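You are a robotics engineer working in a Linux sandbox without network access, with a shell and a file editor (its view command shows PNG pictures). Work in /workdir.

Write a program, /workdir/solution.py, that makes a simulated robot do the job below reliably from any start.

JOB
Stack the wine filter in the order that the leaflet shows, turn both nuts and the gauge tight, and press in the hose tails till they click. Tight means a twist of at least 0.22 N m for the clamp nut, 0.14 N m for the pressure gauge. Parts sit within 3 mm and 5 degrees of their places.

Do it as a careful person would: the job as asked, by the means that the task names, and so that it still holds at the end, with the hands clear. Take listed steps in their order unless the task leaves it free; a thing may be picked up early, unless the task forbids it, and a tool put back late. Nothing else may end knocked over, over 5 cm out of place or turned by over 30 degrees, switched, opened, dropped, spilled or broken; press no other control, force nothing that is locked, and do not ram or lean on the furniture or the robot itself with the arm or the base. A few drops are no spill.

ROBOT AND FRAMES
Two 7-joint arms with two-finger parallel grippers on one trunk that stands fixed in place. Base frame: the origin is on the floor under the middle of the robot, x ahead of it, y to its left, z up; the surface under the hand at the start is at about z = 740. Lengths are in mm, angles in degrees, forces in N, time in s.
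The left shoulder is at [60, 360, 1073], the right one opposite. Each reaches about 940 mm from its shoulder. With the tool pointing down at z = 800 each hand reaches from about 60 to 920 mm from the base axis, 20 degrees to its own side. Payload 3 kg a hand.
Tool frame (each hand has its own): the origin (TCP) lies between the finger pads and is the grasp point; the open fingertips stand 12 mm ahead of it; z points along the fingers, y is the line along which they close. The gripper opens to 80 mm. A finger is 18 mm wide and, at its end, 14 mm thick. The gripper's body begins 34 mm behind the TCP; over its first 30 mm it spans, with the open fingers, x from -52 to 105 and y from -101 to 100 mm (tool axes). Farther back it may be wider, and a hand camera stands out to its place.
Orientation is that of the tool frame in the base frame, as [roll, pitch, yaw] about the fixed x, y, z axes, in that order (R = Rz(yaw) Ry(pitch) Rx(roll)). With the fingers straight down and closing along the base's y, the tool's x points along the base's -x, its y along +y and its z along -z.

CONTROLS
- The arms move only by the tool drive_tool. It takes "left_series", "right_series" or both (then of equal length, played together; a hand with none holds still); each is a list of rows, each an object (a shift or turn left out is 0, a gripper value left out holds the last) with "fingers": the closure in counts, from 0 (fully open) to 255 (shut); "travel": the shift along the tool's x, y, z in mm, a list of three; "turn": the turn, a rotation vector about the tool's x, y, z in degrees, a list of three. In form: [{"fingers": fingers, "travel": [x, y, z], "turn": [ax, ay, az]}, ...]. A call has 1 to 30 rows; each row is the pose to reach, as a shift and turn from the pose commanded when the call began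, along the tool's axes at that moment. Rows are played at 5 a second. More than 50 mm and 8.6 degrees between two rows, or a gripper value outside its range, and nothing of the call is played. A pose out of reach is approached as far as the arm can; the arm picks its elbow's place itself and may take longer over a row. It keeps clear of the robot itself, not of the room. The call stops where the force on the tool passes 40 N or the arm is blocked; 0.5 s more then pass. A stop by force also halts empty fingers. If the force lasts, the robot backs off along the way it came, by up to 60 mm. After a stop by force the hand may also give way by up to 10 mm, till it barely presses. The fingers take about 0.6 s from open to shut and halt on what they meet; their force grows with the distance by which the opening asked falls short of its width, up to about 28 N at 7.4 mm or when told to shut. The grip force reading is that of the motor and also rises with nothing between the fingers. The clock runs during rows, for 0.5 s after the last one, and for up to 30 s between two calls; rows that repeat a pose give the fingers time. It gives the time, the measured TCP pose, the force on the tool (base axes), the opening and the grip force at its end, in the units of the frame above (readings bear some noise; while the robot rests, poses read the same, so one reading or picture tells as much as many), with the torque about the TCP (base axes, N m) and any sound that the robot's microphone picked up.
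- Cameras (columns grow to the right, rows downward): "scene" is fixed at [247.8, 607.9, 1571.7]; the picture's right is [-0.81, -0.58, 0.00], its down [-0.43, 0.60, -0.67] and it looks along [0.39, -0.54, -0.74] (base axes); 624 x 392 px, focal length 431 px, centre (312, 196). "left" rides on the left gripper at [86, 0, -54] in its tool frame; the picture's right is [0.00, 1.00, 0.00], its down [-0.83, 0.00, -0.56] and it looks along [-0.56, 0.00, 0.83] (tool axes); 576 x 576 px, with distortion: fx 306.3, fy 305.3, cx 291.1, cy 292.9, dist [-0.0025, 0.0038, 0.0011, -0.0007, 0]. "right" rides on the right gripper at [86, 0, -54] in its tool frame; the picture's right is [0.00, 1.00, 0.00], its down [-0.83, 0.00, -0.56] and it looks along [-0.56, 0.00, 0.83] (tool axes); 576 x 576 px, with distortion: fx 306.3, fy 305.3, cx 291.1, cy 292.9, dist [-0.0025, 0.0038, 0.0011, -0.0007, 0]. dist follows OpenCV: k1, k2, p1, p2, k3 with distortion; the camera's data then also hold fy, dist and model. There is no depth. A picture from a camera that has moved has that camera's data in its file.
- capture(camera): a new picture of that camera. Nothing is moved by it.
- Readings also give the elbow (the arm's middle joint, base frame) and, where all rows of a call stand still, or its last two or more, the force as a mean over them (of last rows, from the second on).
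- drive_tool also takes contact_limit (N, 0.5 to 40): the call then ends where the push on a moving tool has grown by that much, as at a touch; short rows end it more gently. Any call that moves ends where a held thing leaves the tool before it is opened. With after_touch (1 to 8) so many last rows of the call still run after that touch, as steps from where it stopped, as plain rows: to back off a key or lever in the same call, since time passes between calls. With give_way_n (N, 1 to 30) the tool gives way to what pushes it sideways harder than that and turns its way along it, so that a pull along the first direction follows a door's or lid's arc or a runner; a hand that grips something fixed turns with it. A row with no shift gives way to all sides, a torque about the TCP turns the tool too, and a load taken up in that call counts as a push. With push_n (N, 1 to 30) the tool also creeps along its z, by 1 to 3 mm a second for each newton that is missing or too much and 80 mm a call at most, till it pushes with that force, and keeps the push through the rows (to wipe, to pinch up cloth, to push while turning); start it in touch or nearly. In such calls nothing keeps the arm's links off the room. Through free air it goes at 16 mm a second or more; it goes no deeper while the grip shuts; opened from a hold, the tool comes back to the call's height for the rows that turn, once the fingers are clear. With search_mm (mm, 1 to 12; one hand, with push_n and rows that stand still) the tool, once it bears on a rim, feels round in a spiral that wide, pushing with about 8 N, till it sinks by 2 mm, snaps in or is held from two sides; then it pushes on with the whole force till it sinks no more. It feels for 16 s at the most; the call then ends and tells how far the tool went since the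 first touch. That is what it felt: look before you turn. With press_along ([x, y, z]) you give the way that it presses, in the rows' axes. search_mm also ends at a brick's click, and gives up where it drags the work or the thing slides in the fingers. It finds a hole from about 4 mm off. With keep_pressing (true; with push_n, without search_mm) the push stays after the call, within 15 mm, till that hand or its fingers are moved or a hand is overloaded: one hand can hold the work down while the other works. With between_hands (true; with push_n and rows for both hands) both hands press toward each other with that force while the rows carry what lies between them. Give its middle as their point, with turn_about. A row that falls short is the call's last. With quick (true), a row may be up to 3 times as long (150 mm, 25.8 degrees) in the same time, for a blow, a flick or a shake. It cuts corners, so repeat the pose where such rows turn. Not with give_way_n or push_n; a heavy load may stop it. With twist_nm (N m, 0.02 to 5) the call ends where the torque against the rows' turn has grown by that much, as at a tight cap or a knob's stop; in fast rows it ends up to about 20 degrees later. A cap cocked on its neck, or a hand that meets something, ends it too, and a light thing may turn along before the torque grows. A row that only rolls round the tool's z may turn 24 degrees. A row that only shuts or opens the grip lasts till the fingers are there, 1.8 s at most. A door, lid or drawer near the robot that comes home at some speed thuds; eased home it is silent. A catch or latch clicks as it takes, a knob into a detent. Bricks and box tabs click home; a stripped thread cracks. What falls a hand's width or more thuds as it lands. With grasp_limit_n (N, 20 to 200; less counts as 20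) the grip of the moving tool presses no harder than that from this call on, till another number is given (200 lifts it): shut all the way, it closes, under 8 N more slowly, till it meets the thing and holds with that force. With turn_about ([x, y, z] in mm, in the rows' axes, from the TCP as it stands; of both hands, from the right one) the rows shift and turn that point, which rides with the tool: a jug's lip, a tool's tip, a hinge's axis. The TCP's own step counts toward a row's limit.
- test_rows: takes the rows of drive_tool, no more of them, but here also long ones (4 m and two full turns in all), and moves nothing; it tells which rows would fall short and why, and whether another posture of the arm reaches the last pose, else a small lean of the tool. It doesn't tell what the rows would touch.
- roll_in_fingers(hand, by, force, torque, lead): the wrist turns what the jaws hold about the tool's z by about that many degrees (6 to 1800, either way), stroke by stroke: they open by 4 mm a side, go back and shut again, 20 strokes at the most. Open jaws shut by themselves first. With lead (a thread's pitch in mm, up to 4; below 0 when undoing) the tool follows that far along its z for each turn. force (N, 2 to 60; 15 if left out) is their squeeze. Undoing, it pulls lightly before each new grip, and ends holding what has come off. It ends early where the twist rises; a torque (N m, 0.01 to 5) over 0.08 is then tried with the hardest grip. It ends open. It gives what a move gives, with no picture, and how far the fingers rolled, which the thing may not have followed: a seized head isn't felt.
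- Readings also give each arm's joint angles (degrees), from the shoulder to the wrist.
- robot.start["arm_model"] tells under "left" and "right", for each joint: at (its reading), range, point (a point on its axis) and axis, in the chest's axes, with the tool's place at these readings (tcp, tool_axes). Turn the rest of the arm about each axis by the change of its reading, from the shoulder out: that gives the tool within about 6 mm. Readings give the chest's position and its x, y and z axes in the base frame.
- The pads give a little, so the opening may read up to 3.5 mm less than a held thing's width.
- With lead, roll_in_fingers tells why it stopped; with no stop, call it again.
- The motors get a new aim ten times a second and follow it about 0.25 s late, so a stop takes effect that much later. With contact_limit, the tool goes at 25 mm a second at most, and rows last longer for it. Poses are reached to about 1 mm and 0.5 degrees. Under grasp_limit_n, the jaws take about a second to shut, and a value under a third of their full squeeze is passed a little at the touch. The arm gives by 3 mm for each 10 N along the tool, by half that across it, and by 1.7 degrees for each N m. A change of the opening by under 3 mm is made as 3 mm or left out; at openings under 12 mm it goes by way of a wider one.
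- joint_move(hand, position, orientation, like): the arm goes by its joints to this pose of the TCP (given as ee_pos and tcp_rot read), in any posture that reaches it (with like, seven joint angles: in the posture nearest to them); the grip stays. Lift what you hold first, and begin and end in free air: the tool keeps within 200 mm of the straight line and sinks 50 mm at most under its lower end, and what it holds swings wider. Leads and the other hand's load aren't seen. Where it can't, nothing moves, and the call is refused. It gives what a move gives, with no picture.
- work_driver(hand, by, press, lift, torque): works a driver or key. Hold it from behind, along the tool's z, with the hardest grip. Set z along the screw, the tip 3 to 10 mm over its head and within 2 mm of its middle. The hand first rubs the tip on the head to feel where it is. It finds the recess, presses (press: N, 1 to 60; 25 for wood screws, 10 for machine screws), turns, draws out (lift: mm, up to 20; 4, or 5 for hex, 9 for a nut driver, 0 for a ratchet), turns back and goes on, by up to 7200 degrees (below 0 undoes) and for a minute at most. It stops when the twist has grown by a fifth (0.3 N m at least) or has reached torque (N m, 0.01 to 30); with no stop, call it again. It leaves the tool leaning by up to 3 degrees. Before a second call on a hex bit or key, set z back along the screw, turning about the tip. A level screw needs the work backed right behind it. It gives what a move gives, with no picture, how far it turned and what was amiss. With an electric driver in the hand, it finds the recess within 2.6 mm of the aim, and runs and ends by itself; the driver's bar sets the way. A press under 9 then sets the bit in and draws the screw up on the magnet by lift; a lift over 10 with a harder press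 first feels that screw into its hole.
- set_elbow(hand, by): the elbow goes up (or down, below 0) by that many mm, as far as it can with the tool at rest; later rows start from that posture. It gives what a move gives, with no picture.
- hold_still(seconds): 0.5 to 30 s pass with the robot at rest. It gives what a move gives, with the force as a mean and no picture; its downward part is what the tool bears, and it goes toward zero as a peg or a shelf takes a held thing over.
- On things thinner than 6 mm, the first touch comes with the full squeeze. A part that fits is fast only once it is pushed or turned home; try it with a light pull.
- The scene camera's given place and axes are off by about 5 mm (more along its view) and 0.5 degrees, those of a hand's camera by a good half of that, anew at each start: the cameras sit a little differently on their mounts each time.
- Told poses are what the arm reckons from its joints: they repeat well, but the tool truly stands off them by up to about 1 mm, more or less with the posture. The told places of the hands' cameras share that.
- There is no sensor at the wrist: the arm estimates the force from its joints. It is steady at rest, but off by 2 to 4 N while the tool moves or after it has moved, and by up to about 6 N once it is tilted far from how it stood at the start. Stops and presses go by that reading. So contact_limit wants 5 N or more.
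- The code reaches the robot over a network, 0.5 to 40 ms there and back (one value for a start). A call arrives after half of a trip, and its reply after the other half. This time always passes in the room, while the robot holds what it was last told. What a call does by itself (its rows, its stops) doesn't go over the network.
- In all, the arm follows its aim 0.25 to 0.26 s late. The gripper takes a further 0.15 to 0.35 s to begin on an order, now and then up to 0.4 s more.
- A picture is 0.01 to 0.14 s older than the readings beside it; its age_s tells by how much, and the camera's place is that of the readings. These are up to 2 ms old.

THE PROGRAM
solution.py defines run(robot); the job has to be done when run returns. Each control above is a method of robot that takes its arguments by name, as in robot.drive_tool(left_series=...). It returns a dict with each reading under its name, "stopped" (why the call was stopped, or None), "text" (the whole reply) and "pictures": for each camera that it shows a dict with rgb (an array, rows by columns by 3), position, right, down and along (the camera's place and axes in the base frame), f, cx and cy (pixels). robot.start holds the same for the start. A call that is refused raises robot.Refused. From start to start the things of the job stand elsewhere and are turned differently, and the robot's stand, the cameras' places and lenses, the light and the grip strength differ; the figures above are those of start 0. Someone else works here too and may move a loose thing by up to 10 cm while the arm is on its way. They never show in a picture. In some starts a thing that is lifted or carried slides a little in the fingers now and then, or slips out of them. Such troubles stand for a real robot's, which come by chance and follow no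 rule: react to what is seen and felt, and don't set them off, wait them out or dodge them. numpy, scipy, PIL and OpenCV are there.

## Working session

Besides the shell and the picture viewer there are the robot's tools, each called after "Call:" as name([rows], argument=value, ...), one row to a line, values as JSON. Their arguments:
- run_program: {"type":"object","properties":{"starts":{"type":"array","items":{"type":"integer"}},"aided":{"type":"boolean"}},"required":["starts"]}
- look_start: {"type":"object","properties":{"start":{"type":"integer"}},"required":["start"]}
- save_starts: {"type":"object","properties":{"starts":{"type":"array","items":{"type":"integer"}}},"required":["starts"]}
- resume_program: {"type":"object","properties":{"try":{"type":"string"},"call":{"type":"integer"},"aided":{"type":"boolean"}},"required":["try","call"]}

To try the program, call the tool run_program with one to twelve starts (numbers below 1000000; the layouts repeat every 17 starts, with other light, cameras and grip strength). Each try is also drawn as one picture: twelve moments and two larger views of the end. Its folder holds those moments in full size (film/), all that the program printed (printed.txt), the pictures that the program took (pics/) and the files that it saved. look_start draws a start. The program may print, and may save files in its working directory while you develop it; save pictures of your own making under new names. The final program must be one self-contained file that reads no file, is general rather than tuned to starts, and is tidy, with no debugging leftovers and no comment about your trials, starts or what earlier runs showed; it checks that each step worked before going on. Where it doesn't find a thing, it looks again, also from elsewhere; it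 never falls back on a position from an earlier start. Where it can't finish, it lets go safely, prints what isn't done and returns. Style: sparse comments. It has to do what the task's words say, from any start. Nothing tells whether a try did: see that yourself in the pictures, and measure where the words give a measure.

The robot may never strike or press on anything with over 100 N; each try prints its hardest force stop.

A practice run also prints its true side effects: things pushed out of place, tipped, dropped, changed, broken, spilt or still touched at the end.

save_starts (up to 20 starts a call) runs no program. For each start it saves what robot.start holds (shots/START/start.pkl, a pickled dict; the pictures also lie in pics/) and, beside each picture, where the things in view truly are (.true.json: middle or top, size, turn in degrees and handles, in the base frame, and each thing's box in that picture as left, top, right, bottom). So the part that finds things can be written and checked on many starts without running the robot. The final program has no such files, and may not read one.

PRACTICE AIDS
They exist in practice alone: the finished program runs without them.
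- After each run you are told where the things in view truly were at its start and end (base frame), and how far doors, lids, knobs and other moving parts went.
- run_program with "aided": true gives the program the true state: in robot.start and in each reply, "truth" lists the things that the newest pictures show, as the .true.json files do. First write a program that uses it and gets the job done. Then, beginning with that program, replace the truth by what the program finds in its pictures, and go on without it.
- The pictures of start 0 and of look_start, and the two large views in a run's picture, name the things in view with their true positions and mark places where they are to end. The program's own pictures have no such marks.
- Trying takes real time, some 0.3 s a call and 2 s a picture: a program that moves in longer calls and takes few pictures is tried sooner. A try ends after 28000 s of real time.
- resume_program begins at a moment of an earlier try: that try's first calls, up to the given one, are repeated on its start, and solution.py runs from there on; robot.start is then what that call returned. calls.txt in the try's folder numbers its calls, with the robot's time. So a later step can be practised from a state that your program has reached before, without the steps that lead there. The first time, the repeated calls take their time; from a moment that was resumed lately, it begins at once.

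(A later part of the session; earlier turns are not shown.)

```bash
cd /workdir; cat src/e_arm.py
```

```text
# ---------------------------------------------------------------- the arms

DOWN = np.diag([-1.0, 1.0, -1.0])
UPPER_ARM, FOREARM, WRIST_OFFSET, WRIST_BACK = 326.6, 392.8, 88.0, 207.0
CRUISE, STAND_OFF = TABLE + 215, 115.0


class Setback(Exception):
    """A step went wrong in a way that a fresh look and a new try may mend."""


def upright(yaw, tilt=0.0):
    """The tool pointing down, then tilted about its closing axis; a tilt above 0 raises the camera."""
    return turn([0, 0, yaw]) @ turn([0, tilt, 0]) @ DOWN


def closure(opening):
    return int(round(255 * (1 - np.clip(opening, 0, 80) / 80)))


def lean_and_yaw(T):
    lean = aligning(-UP, T[:3, 2])
    return turn_of(lean), heading(-(lean.T @ T[:3, 0]))


class Arm:
    def __init__(self, robot, side, readings):
        self.robot, self.side, self.readings = robot, side, readings
        self.sign = 1 if side == "left" else -1
        self.shoulder = np.array([60.0, 360.0 * self.sign, 1073.0])
        self.rest = pose((400, 520 * self.sign, 1060), upright(0))
        self.camera, self.heard, self.shunned, self.way_out = Camera(), "", [], None

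    @property
    def T(self):
        R = Rotation.from_euler("xyz", self.read("tcp_rot"), degrees=True).as_matrix()
        return pose(self.read("ee_pos"), R)

    @property
    def opening(self):
        return self.read("gripper_width")

    @property
    def lowest(self):
        """The height of the fingertips."""
        return carry(self.T, lattice((-9, 9), np.array([-1, 1]) * (self.opening / 2 + 7), [12]))[:, 2].min()

    def read(self, name):
        return self.readings[f"{self.side}_{name}"]

    def call(self, control, **arguments):
        try:
            reply = getattr(self.robot, control)(**arguments)
        except self.robot.Refused as refusal:
            raise Setback(f"{control} was refused: {refusal}")
        self.readings.update(reply)
        self.heard += str(reply.get("heard", ""))
        trace(self, control, arguments, reply)  #D
        return reply

    def look(self):
        picture = self.call("capture", camera=self.side)["pictures"][self.side]
        return View(picture, self.T, self.opening, self.camera)

    def posture(self, T):
        """With the elbow high: the wrist's centre, the elbow, the bend of the wrist and the roll from mid range."""
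        z = T[..., :3, 2]
        back = T[..., :3, 3] - WRIST_BACK * z
        forearm = back - self.shoulder - 300 * UP
        for _ in range(3):
            out = square_to(forearm, z)
            wrist = back - WRIST_OFFSET * out
            span, line = norm(wrist - self.shoulder)[..., None], unit(wrist - self.shoulder)
            along, high = (UPPER_ARM ** 2 - FOREARM ** 2 + span ** 2) / (2 * span), square_to(UP, line)
            elbow = self.shoulder + along * line + np.sqrt(np.maximum(UPPER_ARM ** 2 - along ** 2, 0)) * high
            forearm = unit(wrist - elbow)
            forearm = forearm - 0.215 * square_to(high, forearm)
        roll = heading([-(out * T[..., :3, i]).sum(-1) for i in (0, 1)])
        return wrist, elbow, between(forearm, z), wrap(roll + 45 * self.sign)

    def strain(self, T):
        """How awkward poses are; infinite where out of reach."""
        wrist, _, bend, roll = self.posture(T)
        span, reach = norm(wrist - self.shoulder), np.interp(bend, (20, 35), (725, 716))
        fits = (280 < span) & (span < reach) & (abs(roll) < 155) & (8 < bend) & (bend < 150)
        cost = 6 * np.exp((span - 716) / 8) + 6 * np.exp((abs(roll) - 155) / 8) + 8 * np.exp((8 - bend) / 7) + abs(roll) / 90
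        return np.where(fits, cost, np.inf)[()]

    def distaste(self, T):
        """A cost for poses like those that have gone wrong before."""
        return sum(60 * np.exp(-norm(turn_of(inv(other) @ T)) / 15) for other in self.shunned if apart(T[:3, 3], other[:3, 3]) < 100)

    def sweep(self, start, goal):
        """Poses from start to goal, a row apart, that roll the hand the way round that its joint allows."""
        (lean0, yaw0), (lean1, yaw1) = lean_and_yaw(start), lean_and_yaw(goal)
        swing = wrap(yaw1 - yaw0)
        if abs(swing) > 25:
            roll = self.sign * (self.read("joint angles")[6] + 45)
            likely = self.posture(goal)[3] - roll + wrap(heading(goal[:3, 3] - self.shoulder) - heading(start[:3, 3] - self.shoulder))
            swing = likely + wrap(swing - likely)
        shift = goal[:3, 3] - start[:3, 3]
        count = int(max(norm(shift) / 47, np.hypot(swing, 1.3 * norm(lean1 - lean0)) / 8)) + 1
        while True:
            poses = [pose(start[:3, 3] + u * shift, turn(lean0 + u * (lean1 - lean0)) @ upright(yaw0 + u * swing))
                     for u in np.linspace(0, 1, count + 1)]
            if all(norm(turn_of(inv(a) @ b)) < 8.3 for a, b in zip(poses, poses[1:])):
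                return poses[1:]
            count += 1

    def rows(self, start, poses):
        steps = [inv(start) @ T for T in poses]
        return [{"travel": step[:3, 3].tolist(), "turn": turn_of(step).tolist()} for step in steps]

    def drive(self, poses, opening=None, **how):
        """Plays the poses, from where the tool is; returns why it was stopped, if it was."""
        start = self.T
        while poses:
            count = next((i for i, T in enumerate(poses[:30]) if norm(turn_of(inv(start) @ T)) > 170), 30)
            rows = self.rows(start, poses[:count])
            if opening is not None:
                rows[0]["fingers"] = closure(opening)
            stopped = self.call("drive_tool", **{f"{self.side}_series": rows}, **how)["stopped"]
            if stopped:
                return stopped
            start, poses = poses[:count][-1], poses[count:]

    def path(self, *goals):
        poses = [self.T]
        for goal in goals:
            poses += self.sweep(poses[-1], goal)
        return poses[1:]

    def is_at(self, goal):
        miss = inv(goal) @ self.T
        return norm(miss[:3, 3]) < 6 and norm(turn_of(miss)) < 3

    def move(self, *goals, wait=0, **how):
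        stopped = self.drive(self.path(*goals) + [goals[-1]] * wait, **how)
        if stopped:
            raise Setback(f"the {self.side} arm was stopped: {stopped}")

    def shift(self, d, wait=0):
        self.move(shifted(self.T, d), wait=wait)

    def lower(self, depth, limit, slow_first=0.0, slow_last=6.0, up=UP):
        """Goes down till it touches, slowly at both ends of the way; returns why it was stopped, if it was."""
        depths = [0.0]
        while depths[-1] < depth:
            spare = depth - slow_last - depths[-1] if depths[-1] >= slow_first else 0
            depths.append(min(depths[-1] + np.clip(spare, 1.6, 40), depth))
        return self.drive([shifted(self.T, -d * up) for d in depths[1:]], contact_limit=limit)

    def home_in(self, goal, point=(0, 0, 0)):
        """Brings a point of the tool down to within 2.5 mm over its place at the goal, taking out what the
        joints' friction leaves over."""
        self.move(shifted(goal, 8 * UP), wait=1)
        for height in (5, 2.5, 1, 0, 2, 0.5, 0):
            self.shift((carry(goal, point) + height * UP - carry(self.T, point)) * (0.7, 0.7, 1), wait=1)
            if height < 3 and apart(carry(goal, point), carry(self.T, point)) < 0.3:
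                break

    def grip(self, opening, slowly=False):
        steps = np.arange(self.opening, opening, -3.5)[1:] if slowly else []
        self.call("drive_tool", **{f"{self.side}_series": [{"fingers": closure(width)} for width in (*steps, opening)]})

    @property
    def twisted(self):
        return abs(self.read("joint angles")[2]) > 45

    def untwist(self):
        """Goes to the rest pose by the joints, into the plain posture with the elbow high."""
        like = [-self.sign * heading(self.rest[:3, 3] - self.shoulder), -30, 0, 140, 0, 70, self.sign * self.posture(self.rest)[3] - 45]
        self.call("joint_move", hand=self.side, position=self.rest[:3, 3].tolist(), like=[float(angle) for angle in like],
                  orientation=Rotation.from_matrix(self.rest[:3, :3]).as_euler("xyz", degrees=True).tolist())

    def can_reach(self, *goals):
        poses = self.path(*goals)
        poses = poses[::-(len(poses) // 30 + 1)][::-1]
        return "every row is in reach" in self.call("test_rows", **{f"{self.side}_series": self.rows(self.T, poses)})["text"]


# ---------------------------------------------------------------- planning

TILTS = (0, -10, 10, -20, 20, -30, 30, -37, 37, -45, 45, -49, 49, -53, 53, -60, 60)
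HAND_MARGINS = np.r_[np.tile(np.interp(FINGER.points[:, 2], (-18, 8), (2, 0.5)), 2), np.interp(PALM.points[:, 2], (-160, -110), (10, 2))]


def crowding(arm, T, opening, obstacles):
    """How near the arm comes to things at this pose; infinite if it would touch one."""
    wrist, elbow = arm.posture(T)[:2]
    joints = np.r_[np.linspace(wrist, elbow, 7)[:4], [(wrist + T[:3, 3] - WRIST_BACK * T[:3, 2]) / 2]]
    points = np.vstack([carry(at, shape.points) for shape, at in hand_parts(T, opening)] + [joints])
    margins = np.r_[HAND_MARGINS, np.full(len(joints), 78.0)]
    spares = [(points[:, 2] - margins)[2 * len(FINGER.points):].min() - TABLE]
    for shape, at in obstacles:
        middle = carry(at, shape.middle)
        if norm(middle - T[:3, 3]) < shape.radius + 420:
            near = np.flatnonzero(((points - middle) ** 2).sum(1) < (shape.radius + margins + 15) ** 2)
            if len(near):
                spares.append((shape.distance(carry(inv(at), points[near])) - margins[near]).min())
        if min(spares) < 0:
            return np.inf
    return 10 * np.exp(-np.array(spares) / 3.5).sum()


def cheapest(options, *extras, under=np.inf):
    """The best of (cost, item) pairs when each extra(item), which is dear to work out, is added to the cost."""
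    best = (under, None)
    for cost, item in sorted(options, key=lambda option: option[0]):
        if cost >= best[0]:
            break
        for extra in extras:
            cost += extra(item) if cost < best[0] else 0
        if cost < best[0]:
            best = (cost, item)
    return best


def easiest(grips, under=np.inf):
    return cheapest([(grip.cost, grip) for grip in grips], lambda grip: grip.strain, lambda grip: grip.crowding, under=under)


class Goal:
    """Where a part is to be let go: its pose, the height over that from which it is lowered, the turns about its
    axis that will do, and how far the tool may slant."""

    def __init__(self, T, hover, yaws, slant, obstacles):
        self.poses = np.array([T @ flat((0, 0, 0), yaw) for yaw in yaws])
        self.T, self.hover, self.slant, self.obstacles, self.known = T, hover, slant, obstacles, {}

    def placing(self, arm, held, width):
        """The cost and the tool's pose of the best way to bring a part here that is held like this."""
        if len(self.poses) > 2:
            held = held @ flat((0, 0, 0), heading(held[1, :2]) - 90 if abs(held[1, 2]) < 0.7 else heading(held[2, :2]))
        key = (arm, *np.round(held[:3, :3].ravel() * 12), *np.round(held[:3, 3] / 2))
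            T = self.poses @ inv(held)
            tips = lattice((-9, 9), (-width / 2 - 14, width / 2 + 14), [12]) @ T[:, 2, :3].T + T[:, 2, 3]
            T = T[(between(T[:, :3, 2], -UP) <= self.slant) & (tips.min(0) > TABLE)]
            outlook = between(T[:, :3, 2], -UP) / 8 + 2 + 2 * T[:, 0, 0] + 25 * np.maximum(-T[:, 2, 0] - 0.3, 0)
            costs = arm.strain(T) + arm.strain(pose(self.hover * UP) @ T) / 2 + outlook
            self.known[key] = cheapest(zip(costs, T), arm.distaste, lambda T: crowding(arm, T, width + 8, self.obstacles),
                                       lambda T: crowding(arm, shifted(T, 16 * UP), width + 8, self.obstacles) / 4)

    def plan(self, choices, under=np.inf):
        """The cheapest of these grips to bring a part here in: cost, grip and the tool's pose here."""
        def placed(grip):
            return self.placing(grip.arm, grip.held(grip.T, grip.thing.T), grip.width)

        cost, grip = cheapest([(grip.cost, grip) for grip in choices],
                              lambda grip: grip.strain, lambda grip: placed(grip)[0], lambda grip: grip.crowding, under=under)
        return cost, grip, grip and placed(grip)[1]


class Grip:
    """An arm's way to take a part. The hold is a spot on the part, its width there and the height of what is under
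    the fingertips. The tool may stand higher, skew to the part, short of the spot, or aside with the jaws wide.
    With a shove, the jaws stay open and roll the part along by that much."""

    def __init__(self, arm, thing, obstacles, hold, yaw, tilt, lift, gap, skew=0, short=0, aside=0, shove=None):
        self.arm, self.thing, self.obstacles, (self.spot, self.width, self.under) = arm, thing, obstacles, hold
        self.yaw, self.tilt, self.lift, self.gap = yaw, tilt, lift, gap
        self.skew, self.short, self.aside, self.shove = skew, short, aside, shove
        self.cost = abs(tilt) / 8 + 1.8 * lift + 9 - gap + abs(skew) / 2 + short + 8 * abs(aside)
        self.cost += 6 * (self.width != thing.kind.width)
        self.T = self.opening = self.away = None

    def aim(self, thing):
        """Sets the tool's pose and its opening for the part as it has been measured."""
        yaw = self.yaw + self.skew + wrap(thing.heading - self.thing.heading, 180) * self.thing.points
        R, p = upright(yaw, self.tilt), carry(thing.T, self.spot)
        sides = (carry(thing.T, thing.kind.shape.points) - p) @ R[:, 1] if self.skew else (-self.width / 2, self.width / 2)
        needed = np.ptp(sides) + 2 * self.gap
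        self.opening = 80 if self.aside else min(needed, 80)
        p = p + R[:, 1] * (max(sides) + min(sides) + self.aside * (80 - needed)) / 2 + self.short * np.sign(self.tilt) * way(yaw)
        p[2] = max(p[2], self.under + 1.2 + 12 * abs(R[2, 2]) + 9 * abs(R[2, 0])) + self.lift
        self.T = pose(p, R)

    def held(self, tool, T):
        """The part's pose in the tool's frame once the fingers have pushed it straight and to their middle."""
        held = inv(tool) @ T
        axis = held[:3, 2]
        straight = aligning(axis, axis * ((1, 0, 1) if abs(axis[1]) < 0.7 else (0, 1, 0))) @ held[:3, :3]
        return pose(carry(held, self.spot) * (1, 0, 1) - straight @ self.spot, straight)

    @cached_property
    def strain(self):
        self.aim(self.thing)
        return self.arm.strain(self.T) + self.arm.distaste(self.T) + (0 if self.shove is None else self.grazing())

    def grazing(self):
        """A cost that is high if the finger behind the part would hardly catch it."""
        fingers = np.vstack([carry(at, shape.points) for shape, at in hand_parts(self.T, self.opening)[:2]])
        ahead = (fingers - self.thing.middle) @ unit(self.shove)
        swept = (fingers - np.outer(ahead, unit(self.shove)))[ahead < 0]
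        caught = (self.thing.kind.shape.distance(carry(inv(self.thing.T), swept)) < 0).sum()
        return 300 / caught if caught > 5 else np.inf

    @cached_property
    def crowding(self):
        """How near other things are to the hand, whether it comes from above or along its fingers."""
        poses = [self.T] + ([] if self.shove is None else [shifted(self.T, u * self.shove) for u in (0.5, 1)])

        def worst(shifts, opening):
            return max(crowding(self.arm, shifted(T, d), opening, self.obstacles) for T in poses for d in shifts)

        there = worst([0], self.opening)
        if there == np.inf:
            return np.inf
        coming, self.away = cheapest([(0, UP), (3, -self.T[:3, 2])], lambda away: worst(np.outer((30, 65, STAND_OFF), away), self.opening))
        return coming + max(there, worst([0], self.width - 2))


def grips(world, arms, thing, obstacles, rough=False):
    """The grips that hold a part well, or else those that only serve to shift it from an awkward place."""
    kind, slope, floor = thing.kind, between(thing.T[:3, 2], UP), world.floor(thing.middle, thing.kind)
    every_way, lengthwise = np.arange(0, 360, 15), thing.heading + np.array([0, 180])
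    hold, fits = ((0, 0, kind.grip), kind.width, floor), [(0, 9), (0, 4), (4.5, 7), (4.5, 4)]
    if kind.family == "disc":
        under = TABLE + TRAY_TOP if floor == TABLE + POST_TOP else floor
        ways = [((*hold[:2], under), lattice(every_way, TILTS[:5]), fits[:2])] * (not rough)
    elif kind.family == "plate":
        ways = [(hold, lattice(np.add.outer(lengthwise, (-FACE_ANGLE, FACE_ANGLE)).ravel(), TILTS[:7]), fits),
                (((0, 0, BOSS), 23.8, floor + HEAD), lattice(every_way, TILTS[:5]), fits[:2] * (kind.name == "head plate"))] * (not rough)
    elif not rough:
        angles = lattice(lengthwise if thing.points else every_way, TILTS).tolist()
        ways = [(hold, angles + [(lengthwise[0], slope), (lengthwise[1], -slope)] * int(5 < slope < 45), fits)]
    elif thing.points:
        offsets = lattice((0, -12, 12, -24, 24), (0, 6), (0, -1, 1))
        ways = [(((0, 0, kind.core), *hold[1:]), lattice(lengthwise, TILTS), [(*fit, *offset) for fit in fits[1::2] for offset in offsets]),
                ((kind.shape.middle, kind.shape.hi[2], floor), lattice(lengthwise + 90, TILTS), fits)]
    else:
        ways = [(hold, lattice(every_way, TILTS), [(*fit, 0, 0, aside) for fit in fits[1::2] for aside in (-1, 1)])]
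    return [Grip(arm, thing, obstacles, hold, *angle, *fit)
            for hold, angles, fits in ways for angle in angles for fit in fits for arm in arms]


def shoves(world, arms, thing, obstacles, shove):
    """The ways to roll a round part that lies on its side."""
    hold = (0, 0, thing.kind.core), thing.kind.width, world.floor(thing.middle, thing.kind)
    ways = lattice((thing.heading, thing.heading + 180), TILTS, (1, 5), [4], (0, -18, 18, -36, 36, -45, 45), (0, 6, 12), (0, -1, 1))
    return [Grip(arm, thing, obstacles, hold, *how, shove) for how in ways for arm in arms]
```

```bash
cd /workdir; sed -n 1,335p src/f_job.py
```

```text
# ---------------------------------------------------------------- the robot at the table

ANY_YAW = np.arange(0, 360, 7.5)
SLIDES = sorted(lattice((0, -4, 4), [0], (0, 4, 8)), key=norm)


class Load:
    """A part in the fingers: its pose in the tool's frame and its width between the pads."""

    def __init__(self, arm, kind, held, width):
        self.arm, self.kind, self.held, self.width = arm, kind, held, width

    def tool_for(self, tool, T):
        """The tool pose nearest to the given one that brings the part to the pose T."""
        R = aligning((tool @ self.held)[:3, 2], T[:3, 2]) @ tool[:3, :3]
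        if self.kind.family == "plate":
            R = turn(UP * wrap(heading(T[:3, 0]) - heading(R @ self.held[:3, 0]), 180)) @ R
        return pose(T[:3, 3] - R @ self.held[:3, 3], R)


class Worker:
    """Gets about, looks round, takes parts up and sets them down."""

    def __init__(self, robot):
        readings = dict(robot.start)
        self.arms = self.left, self.right = [Arm(robot, side, readings) for side in ("left", "right")]
        self.world, self.load = World(), None

    def route(self, arm, start, goal):
        """Up, across and down."""
        if apart(start[:3, 3], goal[:3, 3]) < 12 and norm(turn_of(inv(start) @ goal)) < 12:
            return [goal]
        routes, obstacles = [], self.world.obstacles()
        for rise, back in ((0, 0), (0, 70), (70, 0), (70, 70), (0, 150), (70, 150)):
            over = [shifted(T, max(CRUISE + rise - T[2, 3], 0) * UP) for T in (start, goal)]
            poses = arm.sweep(*over)
            way_points = [over[0], *[shifted(poses[len(poses) // 2], (-back, 0, 0))] * (back > 0), over[1], goal]
            passed = [T for a, b in zip(way_points, way_points[1:-1]) for T in arm.sweep(a, b)]
            routes.append((sum(min(crowding(arm, T, 60, obstacles), 100) for T in passed[::2]), way_points))
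            if routes[-1][0] < 1:
                break
        return min(routes, key=lambda route: route[0])[1]

    def park(self, arm):
        if apart(arm.T[:3, 3], arm.rest[:3, 3]) > 30:
            arm.move(*self.route(arm, arm.T, arm.rest))
        if arm.twisted:
            arm.untwist()

    def make_way(self, arm, *goals):
        """Parks the other arm, and gets this one into a posture from which it can follow a way through the goals."""
        self.park(self.arms[arm is self.left])
        if arm.twisted and not self.load and apart(arm.T[:3, 3], goals[0][:3, 3]) > 100:
            self.park(arm)
        for again in (False, True):
            way_points = [arm.T]
            for goal in goals:
                way_points += self.route(arm, way_points[-1], goal)
            if len(way_points) == 2 or arm.can_reach(*way_points[1:]):
                return True
            if not again:
                self.park(arm)
                arm.untwist()
        arm.shunned += goals
        return False

    def travel(self, arm, goal, opening=None, wait=2):
        if self.make_way(arm, goal):
            arm.move(*self.route(arm, arm.T, goal), opening=opening, wait=wait)
        if not arm.is_at(goal):
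            arm.shunned.append(goal)
            raise Setback(f"the {arm.side} arm fell short")

    def viewpoint(self, arm, point, distance, yaw, tilt):
        """The cost and the pose of a view, with about this yaw and tilt, that has a point well in the picture."""
        options = []
        for more_yaw, more_tilt, farther in lattice(np.arange(-180, 180, 15), (0, -15, -30, 15), (0, 60)):
            R = upright(yaw + more_yaw, tilt + more_tilt)
            T = pose(point - R @ carry(MOUNT, unit(np.array([0, -0.15, 1])) * (distance + farther)), R)
            options.append((arm.strain(T) + arm.distaste(T) + abs(more_yaw) / 6 + abs(more_tilt) / 3 + farther / 8, T))
        obstacles = self.world.obstacles()
        return cheapest(options, lambda T: crowding(arm, shifted(T, -20 * UP), 80, obstacles))

    def look_at(self, point, distance, yaw, tilt):
        options = [(*self.viewpoint(arm, point, distance, yaw, tilt), arm) for arm in self.arms]
        _, T, arm = min(options, key=lambda option: option[0] + apart(option[2].T[:3, 3], point) / 60)
        if T is None:
            raise Setback("there is no place to look from")
        self.travel(arm, T, 80, wait=3)
        return arm.look()

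    def survey(self, yaw=0.0, spots=((490, 440), (750, 440), (730, 150), (490, 140))):
        views = []
        for arm in (self.right, self.left):
            for x, y in spots:
                T = pose((x, y * arm.sign + 30 * (1 + arm.sign), 1060), upright(yaw * arm.sign, 12 * (x < 600)))
                self.park(self.arms[arm is self.left])
                arm.move(*self.route(arm, arm.T, T), opening=80, wait=2)
                views.append(arm.look())
            spots = spots[::-1]
        return views

    def get_bearings(self):
        world = self.world
        views = self.survey()
        for arm in self.arms:
            arm.camera.balance([view for view in views if view.camera is arm.camera])
        for yaw in (None, -50, 50):
            views += [] if yaw is None else self.survey(yaw)
            for view in views:
                view.classify()
            world.find_leaflet(views)
            if world.find_base(views):
                break
        else:
            raise Setback("the filter's base isn't to be seen")
        for arm in self.arms:
            self.calibrate(arm)
        world.find_tray(views)
        world.observe(views)
        show_world(world, views)  #D

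    def calibrate(self, arm):
        """Finds how the camera sits on the tool from pictures of the base taken from several sides."""
        views, point, arm.camera.mount = [], carry(self.world.base, (-20, 0, 35)), MOUNT
        for yaw, tilt in ((90, -20), (45, 15), (0, -35), (-45, 15), (-90, -20)):
            T = self.viewpoint(arm, point, 250, heading(point - arm.shoulder) + yaw * arm.sign, tilt)[1]
            if T is not None and self.make_way(arm, T):
                arm.move(*self.route(arm, arm.T, T), wait=3)
                views.append(arm.look())
        base = flat((*self.world.base[:2, 3], TABLE), heading(self.world.base[:3, 0]))
        rows = [np.c_[np.diag([0.1, 0.1, 3, 0.3, 0.3, 0.3]), np.zeros(6)]]
        for view in views:
            T, met = first_good((measure([view], BASE, shifted(base, d), (5, 5, 4, 0.3, 0.3, 1.5), reaches=(9, 6, 4, 3, 2, 1.5))
                                 for d in sorted(lattice((0, -6, 6), (0, -6, 6), (0, -5, 5)), key=norm)), lambda fit: fit[1][0], 0.6)
            rows.append(met[0] * np.c_[np.eye(3), -view.tool[:3, :3], T[:3, 3] - base[:3, 3]])
        rough = np.linalg.lstsq(np.vstack(rows)[:, :6], np.vstack(rows)[:, 6], rcond=None)[0]
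        base, mount = shifted(base, rough[:3] * (1, 1, 0)), shifted(MOUNT, rough[3:])

        def place(x):
            return [inv(nudged(view.tool, x[12 + 6 * i:]) @ nudged(mount, x[6:])) @ nudged(base, x) for i, view in enumerate(views)]

        spread = (6, 6, 0.3, 0.05, 0.05, 2) + (3, 3, 3, 0.4, 0.4, 0.4) + (0.3, 0.3, 0.3, 0.05, 0.05, 0.05) * len(views)
        x, met = fit_edges([(view, BASE, ()) for view in views], place, spread, (7, 5, 4, 3, 3, 2, 1.5, 1.5, 1.2))
        arm.camera.mount, self.world.base = nudged(mount, x[6:]), nudged(base, x)
        note("calibrated", arm.side, arm.camera.mount[:3, 3] - MOUNT[:3, 3], turn_of(arm.camera.mount @ inv(MOUNT)), "base", self.world.base, np.array(met))  #D
        for view in views: show(view, [(BASE, self.world.base)], "cal")  #D
        if min(met) < 0.4:
            raise Setback("the views of the filter's base don't agree")

    def refit_base(self, view, blockers):
        """Measures the base again, if the view shows enough of it."""
        world = self.world
        for again in (False, True):
            start, camera = flat(world.base[:3, 3], heading(world.base[:3, 0])), inv(view.T)
            sight = (view, BASE, world.filter_parts()[1:] + blockers)
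            in_sight = view.visible_edges(BASE, start, sight[2])[:, 6].sum()
            if in_sight < 50:
                note("  base not in sight", in_sight)  #D
                return
            x, met = fit_edges([sight], lambda x: [camera @ nudged(start, x)], (2, 2, 0.6, 0.12, 0.12, 0.7), (7, 5, 3, 2, 1.5, 1.5))
            note("  base", nudged(start, x), "moved", x[:3], np.array(met), in_sight)  #D
            if met[0] > 0.4:
                world.base = nudged(start, x)
                return
            view.classify()
            if again or not world.find_base([view]):
                raise Setback("the filter's base isn't where it was")

    def take_in(self, views):
        for view in views:
            self.world.prepare(view)
        self.world.find_tray(views)
        self.world.observe(views)
        show_world(self.world, views)  #D

    def look_round(self, near, yaws=(-50, 50)):
        return [self.look_at(np.r_[near[:2], TABLE], 330, yaw, 15) for yaw in yaws]

    def seek(self, kind, near):
        """Looks for a part near where it was last, and then all over the table."""
        searches = [lambda: self.look_round(near), self.survey, lambda: self.look_round(self.world.base[:3, 3], (-110, 0, 110)),
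                    lambda: self.survey(-50), lambda: self.survey(50),
                    lambda: self.survey(0, ((330, 130), (300, 420), (420, 720), (680, 700)))]
        while not any(thing.kind is kind for thing in self.world.loose):
            if not searches:
                raise Setback(f"the {kind.name} isn't to be seen")
            self.take_in(searches.pop(0)())

    def size_up(self, thing, views):
        """A loose part as two views show it, laid flat on what is under it if it's nearly so; None if it's gone."""
        kind = thing.kind
        blockers = [(shape, T) for shape, T in self.world.obstacles() if shape is not TRAY and apart(T[:3, 3], thing.middle) < 200]
        T, met = measure(views, kind.shape, thing.T, (3, 3, 3, 6, 6, 5), blockers, (7, 5, 3, 2, 1.5, 1.5))
        note("  sized", kind.name, carry(T, kind.shape.middle), "slope", between(T[:3, 2], UP), np.array(met))  #D
        level = self.world.settled(kind, T, 5)
        if level is not T:
            T, met = measure(views, kind.shape, level, (2, 2, 0.25, 0.15, 0.15, 3), blockers, (4, 3, 2, 1.5))
        note("  laid", carry(T, kind.shape.middle), np.array(met))  #D
        show(views[-1], [(kind.shape, T)], "pick")  #D
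        return Thing(kind, T) if met[-1] > 0.35 else None

    def take(self, grip):
        """Looks at a part once more, and grips or shoves it."""
        world, arm, kind, away = self.world, grip.arm, grip.thing.kind, grip.away
        self.travel(arm, shifted(grip.T, STAND_OFF * away), grip.opening)
        views = [arm.look()]
        world.observe(views)
        thing = min(world.loose + [Thing(kind, pose())], key=lambda t: apart(t.middle, grip.thing.middle) + 99 * (t.kind is not kind))
        if apart(thing.middle, grip.thing.middle) > 12 or between(thing.T[:3, 2], grip.thing.T[:3, 2]) > 30:
            raise Setback(f"the {kind.name} isn't where it was")
        grip.aim(thing)
        if crowding(arm, grip.T, grip.opening - 4, world.obstacles(thing)) == np.inf:
            raise Setback(f"something is in the way of the {kind.name}")
        arm.way_out = arm.T
        arm.move(shifted(grip.T, 42 * away), opening=grip.opening, wait=2)
        views.append(arm.look())
        world.loose.remove(thing)
        thing = self.size_up(thing, views)
        if thing is None:
            raise Setback(f"the {kind.name} has moved")
        grip.aim(thing)

        def depth():
            return (arm.T[:3, 3] - grip.T[:3, 3]) @ away

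        arm.move(shifted(grip.T, 24 * away), wait=1)
        if grip.gap < 7 or kind.family == "disc":
            arm.shift(0.7 * (grip.T[:3, 3] - arm.T[:3, 3]) + 0.5 * depth() * away, wait=1)
        if arm.lower(depth(), 8, slow_last=3, up=away) and depth() > 2.5:
            arm.shunned.append(grip.T)
            raise Setback(f"the fingers met something over the {kind.name}")
        if grip.shove is None:
            self.close_on(grip, thing)
        else:
            arm.drive(arm.path(shifted(arm.T, grip.shove)), contact_limit=8)
            arm.way_out = shifted(arm.T, STAND_OFF * away)
        if away is not UP or not self.load:
            arm.move(arm.way_out, wait=2)
        arm.way_out = None
        if not self.load:
            self.take_in([arm.look()])

    def close_on(self, grip, thing):
        arm, kind = grip.arm, thing.kind
        held = grip.held(arm.T, thing.T)
        if grip.skew or grip.aside:
            arm.grip(grip.width, slowly=True)
        arm.grip(grip.width - 4 if kind.family == "disc" else 0)
        if abs(arm.opening - grip.width + 1) > (1.8 if kind.family == "disc" else 3.5):
            arm.grip(grip.opening)
            arm.shunned += [grip.T] * bool(grip.skew or grip.short)
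            raise Setback(f"the fingers missed the {kind.name}")
        self.load = Load(arm, kind, held, grip.width)

    def check_load(self, view):
        """Measures the part in the fingers, where it may have slid or turned; false if it isn't seen there."""
        load, kind = self.load, self.load.kind

        def fit(held, spread=(2, 0.4, 1.2, 0.7, 2.5, 2.5), reaches=(8, 6, 4, 3, 2, 1.5)):
            T, met = measure([view], kind.shape, view.tool @ held, spread, (), reaches, view.tool)
            return met[0], inv(view.tool) @ T

        met, held = fit(load.held, (1, 0.4, 0.8, 0.5, 1.2, 1.5), (4, 3, 2, 1.5))
        number = met  #D
        if met < 0.7:
            turns = [(0, 0, 0)] + [(0, 0, yaw) for yaw in (-5, 5)] * (kind.family == "plate")
            turns += [(0, tip, 0) for tip in (-9, 9, -18, 18)] * int(met < 0.4)
            starts = [nudged(load.held, np.r_[slide, twist], np.zeros(3)) for twist in turns for slide in SLIDES]
            moved = first_good(map(fit, starts), lambda fit: fit[0], 0.72)
            met, held = moved if moved[0] > met + 0.09 else (met, held)
        note("  in hand", held[:3, 3] - load.held[:3, 3], turn_of(held @ inv(load.held)), met, number)  #D
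        show(view, [(load.kind.shape, view.tool @ held), (BASE, self.world.base)], "hover", self.world.filter_parts()[1:])  #D
        if met < (0.18 if kind.name == "white disc" else 0.3):
            return False
        load.held = held
        return True

    def let_go(self):
        load, self.load = self.load, None
        load.arm.grip(load.width + 8)

    def stopovers(self, kind):
        """Slopes and poses in which to let a part go at the freest spot in front of the robot. One that is to be
        turned over may be let go a little short of lying, and tips the rest of the way."""
        spots = lattice(np.arange(400, 601, 40), np.arange(-360, 361, 40), [TABLE])
        spot = max(spots, key=lambda p: min(self.world.room(p), 110) - 0.12 * apart(p, (480, 0)))
        return [(slope, kind.resting(spot, slope, yaw)) for slope in kind.rests + [99, 108] * (180 in kind.rests)
                for yaw in (range(0, 180, 30) if kind.family == "plate" else range(0, 360, 45) if slope % 180 else [0])]

    def table_goal(self, kind, T):
        return Goal(T, 30, (0, 180) if kind.family == "plate" else ANY_YAW, 62, self.world.obstacles())

    def set_down(self, tool, T):
        """Lays the part that is held on the table."""
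        load, arm = self.load, self.load.arm
        self.travel(arm, shifted(tool, 35 * UP), wait=3)
        if self.check_load(arm.look()):
            tool = load.tool_for(tool, T)
            arm.move(shifted(tool, 12 * UP), wait=1)
        arm.lower(min(arm.T[2, 3] - tool[2, 3] + 3, arm.lowest - TABLE - 1.5), 7, slow_last=15)
        self.let_go()
        self.world.loose.append(Thing(load.kind, self.world.settled(load.kind, T, 20), 0.5))
        arm.shift(50 * UP)

    def put_aside(self):
        load = self.load
        options = [(abs(slope - load.kind.rests[0]) / 2, *self.table_goal(load.kind, T).placing(load.arm, load.held, load.width), T)
                   for slope, T in self.stopovers(load.kind)]
        *_, tool, T = min(options, key=lambda option: sum(option[:2]))
        self.set_down(pose(T[:3, 3] + 20 * UP, load.arm.T[:3, :3]) if tool is None else tool, T)


# ---------------------------------------------------------------- the job

LEAFLET_ORDER = ("white disc", "blue plate", "white disc", "yellow plate", "black disc", "blue plate", "brown disc",
                 "yellow plate", "brown disc", "head plate", "spacer", "spacer", "nut", "nut", "gauge", "red tail", "green tail")
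TWISTS, THREAD_PITCH = {"nut": 0.32, "gauge": 0.24}, 1.3
SECOND_GUESSES = ((0, 0, 0), (0, 0, 0), (0.9, 0, 0), (-0.9, 0, 0), (0, 0.9, 0), (0, -0.9, 0))


class Seat:
    """The next part's place in the base's frame, and the heights over that at which it first meets the filter and
    to which a light push brings it."""

    def __init__(self, world, kind):
        level, family = world.level(), kind.family
        head, rod = level - PITCH, ROD_SPAN * (1 - 2 * world.count(family))
        place, mouth, self.rest = {
            "disc": ((0, 0, level - RECESS), level + 7, 0.0),
            "plate": ((0, 0, level), ROD_TOP, 0.0),
            "spacer": ((0, rod, head + HEAD), ROD_TOP, 0.0),
            "nut": ((0, rod, head + HEAD + SPACER), ROD_TOP, 7.7),
            "gauge": ((0, 0, head + BOSS - 7.9), head + BOSS, 4.2),
            "tail": ((*PORTS.get(kind.name, (0, 0)), PORT_TOP - SPIGOT), PORT_TOP, 5.0)}[family]
```

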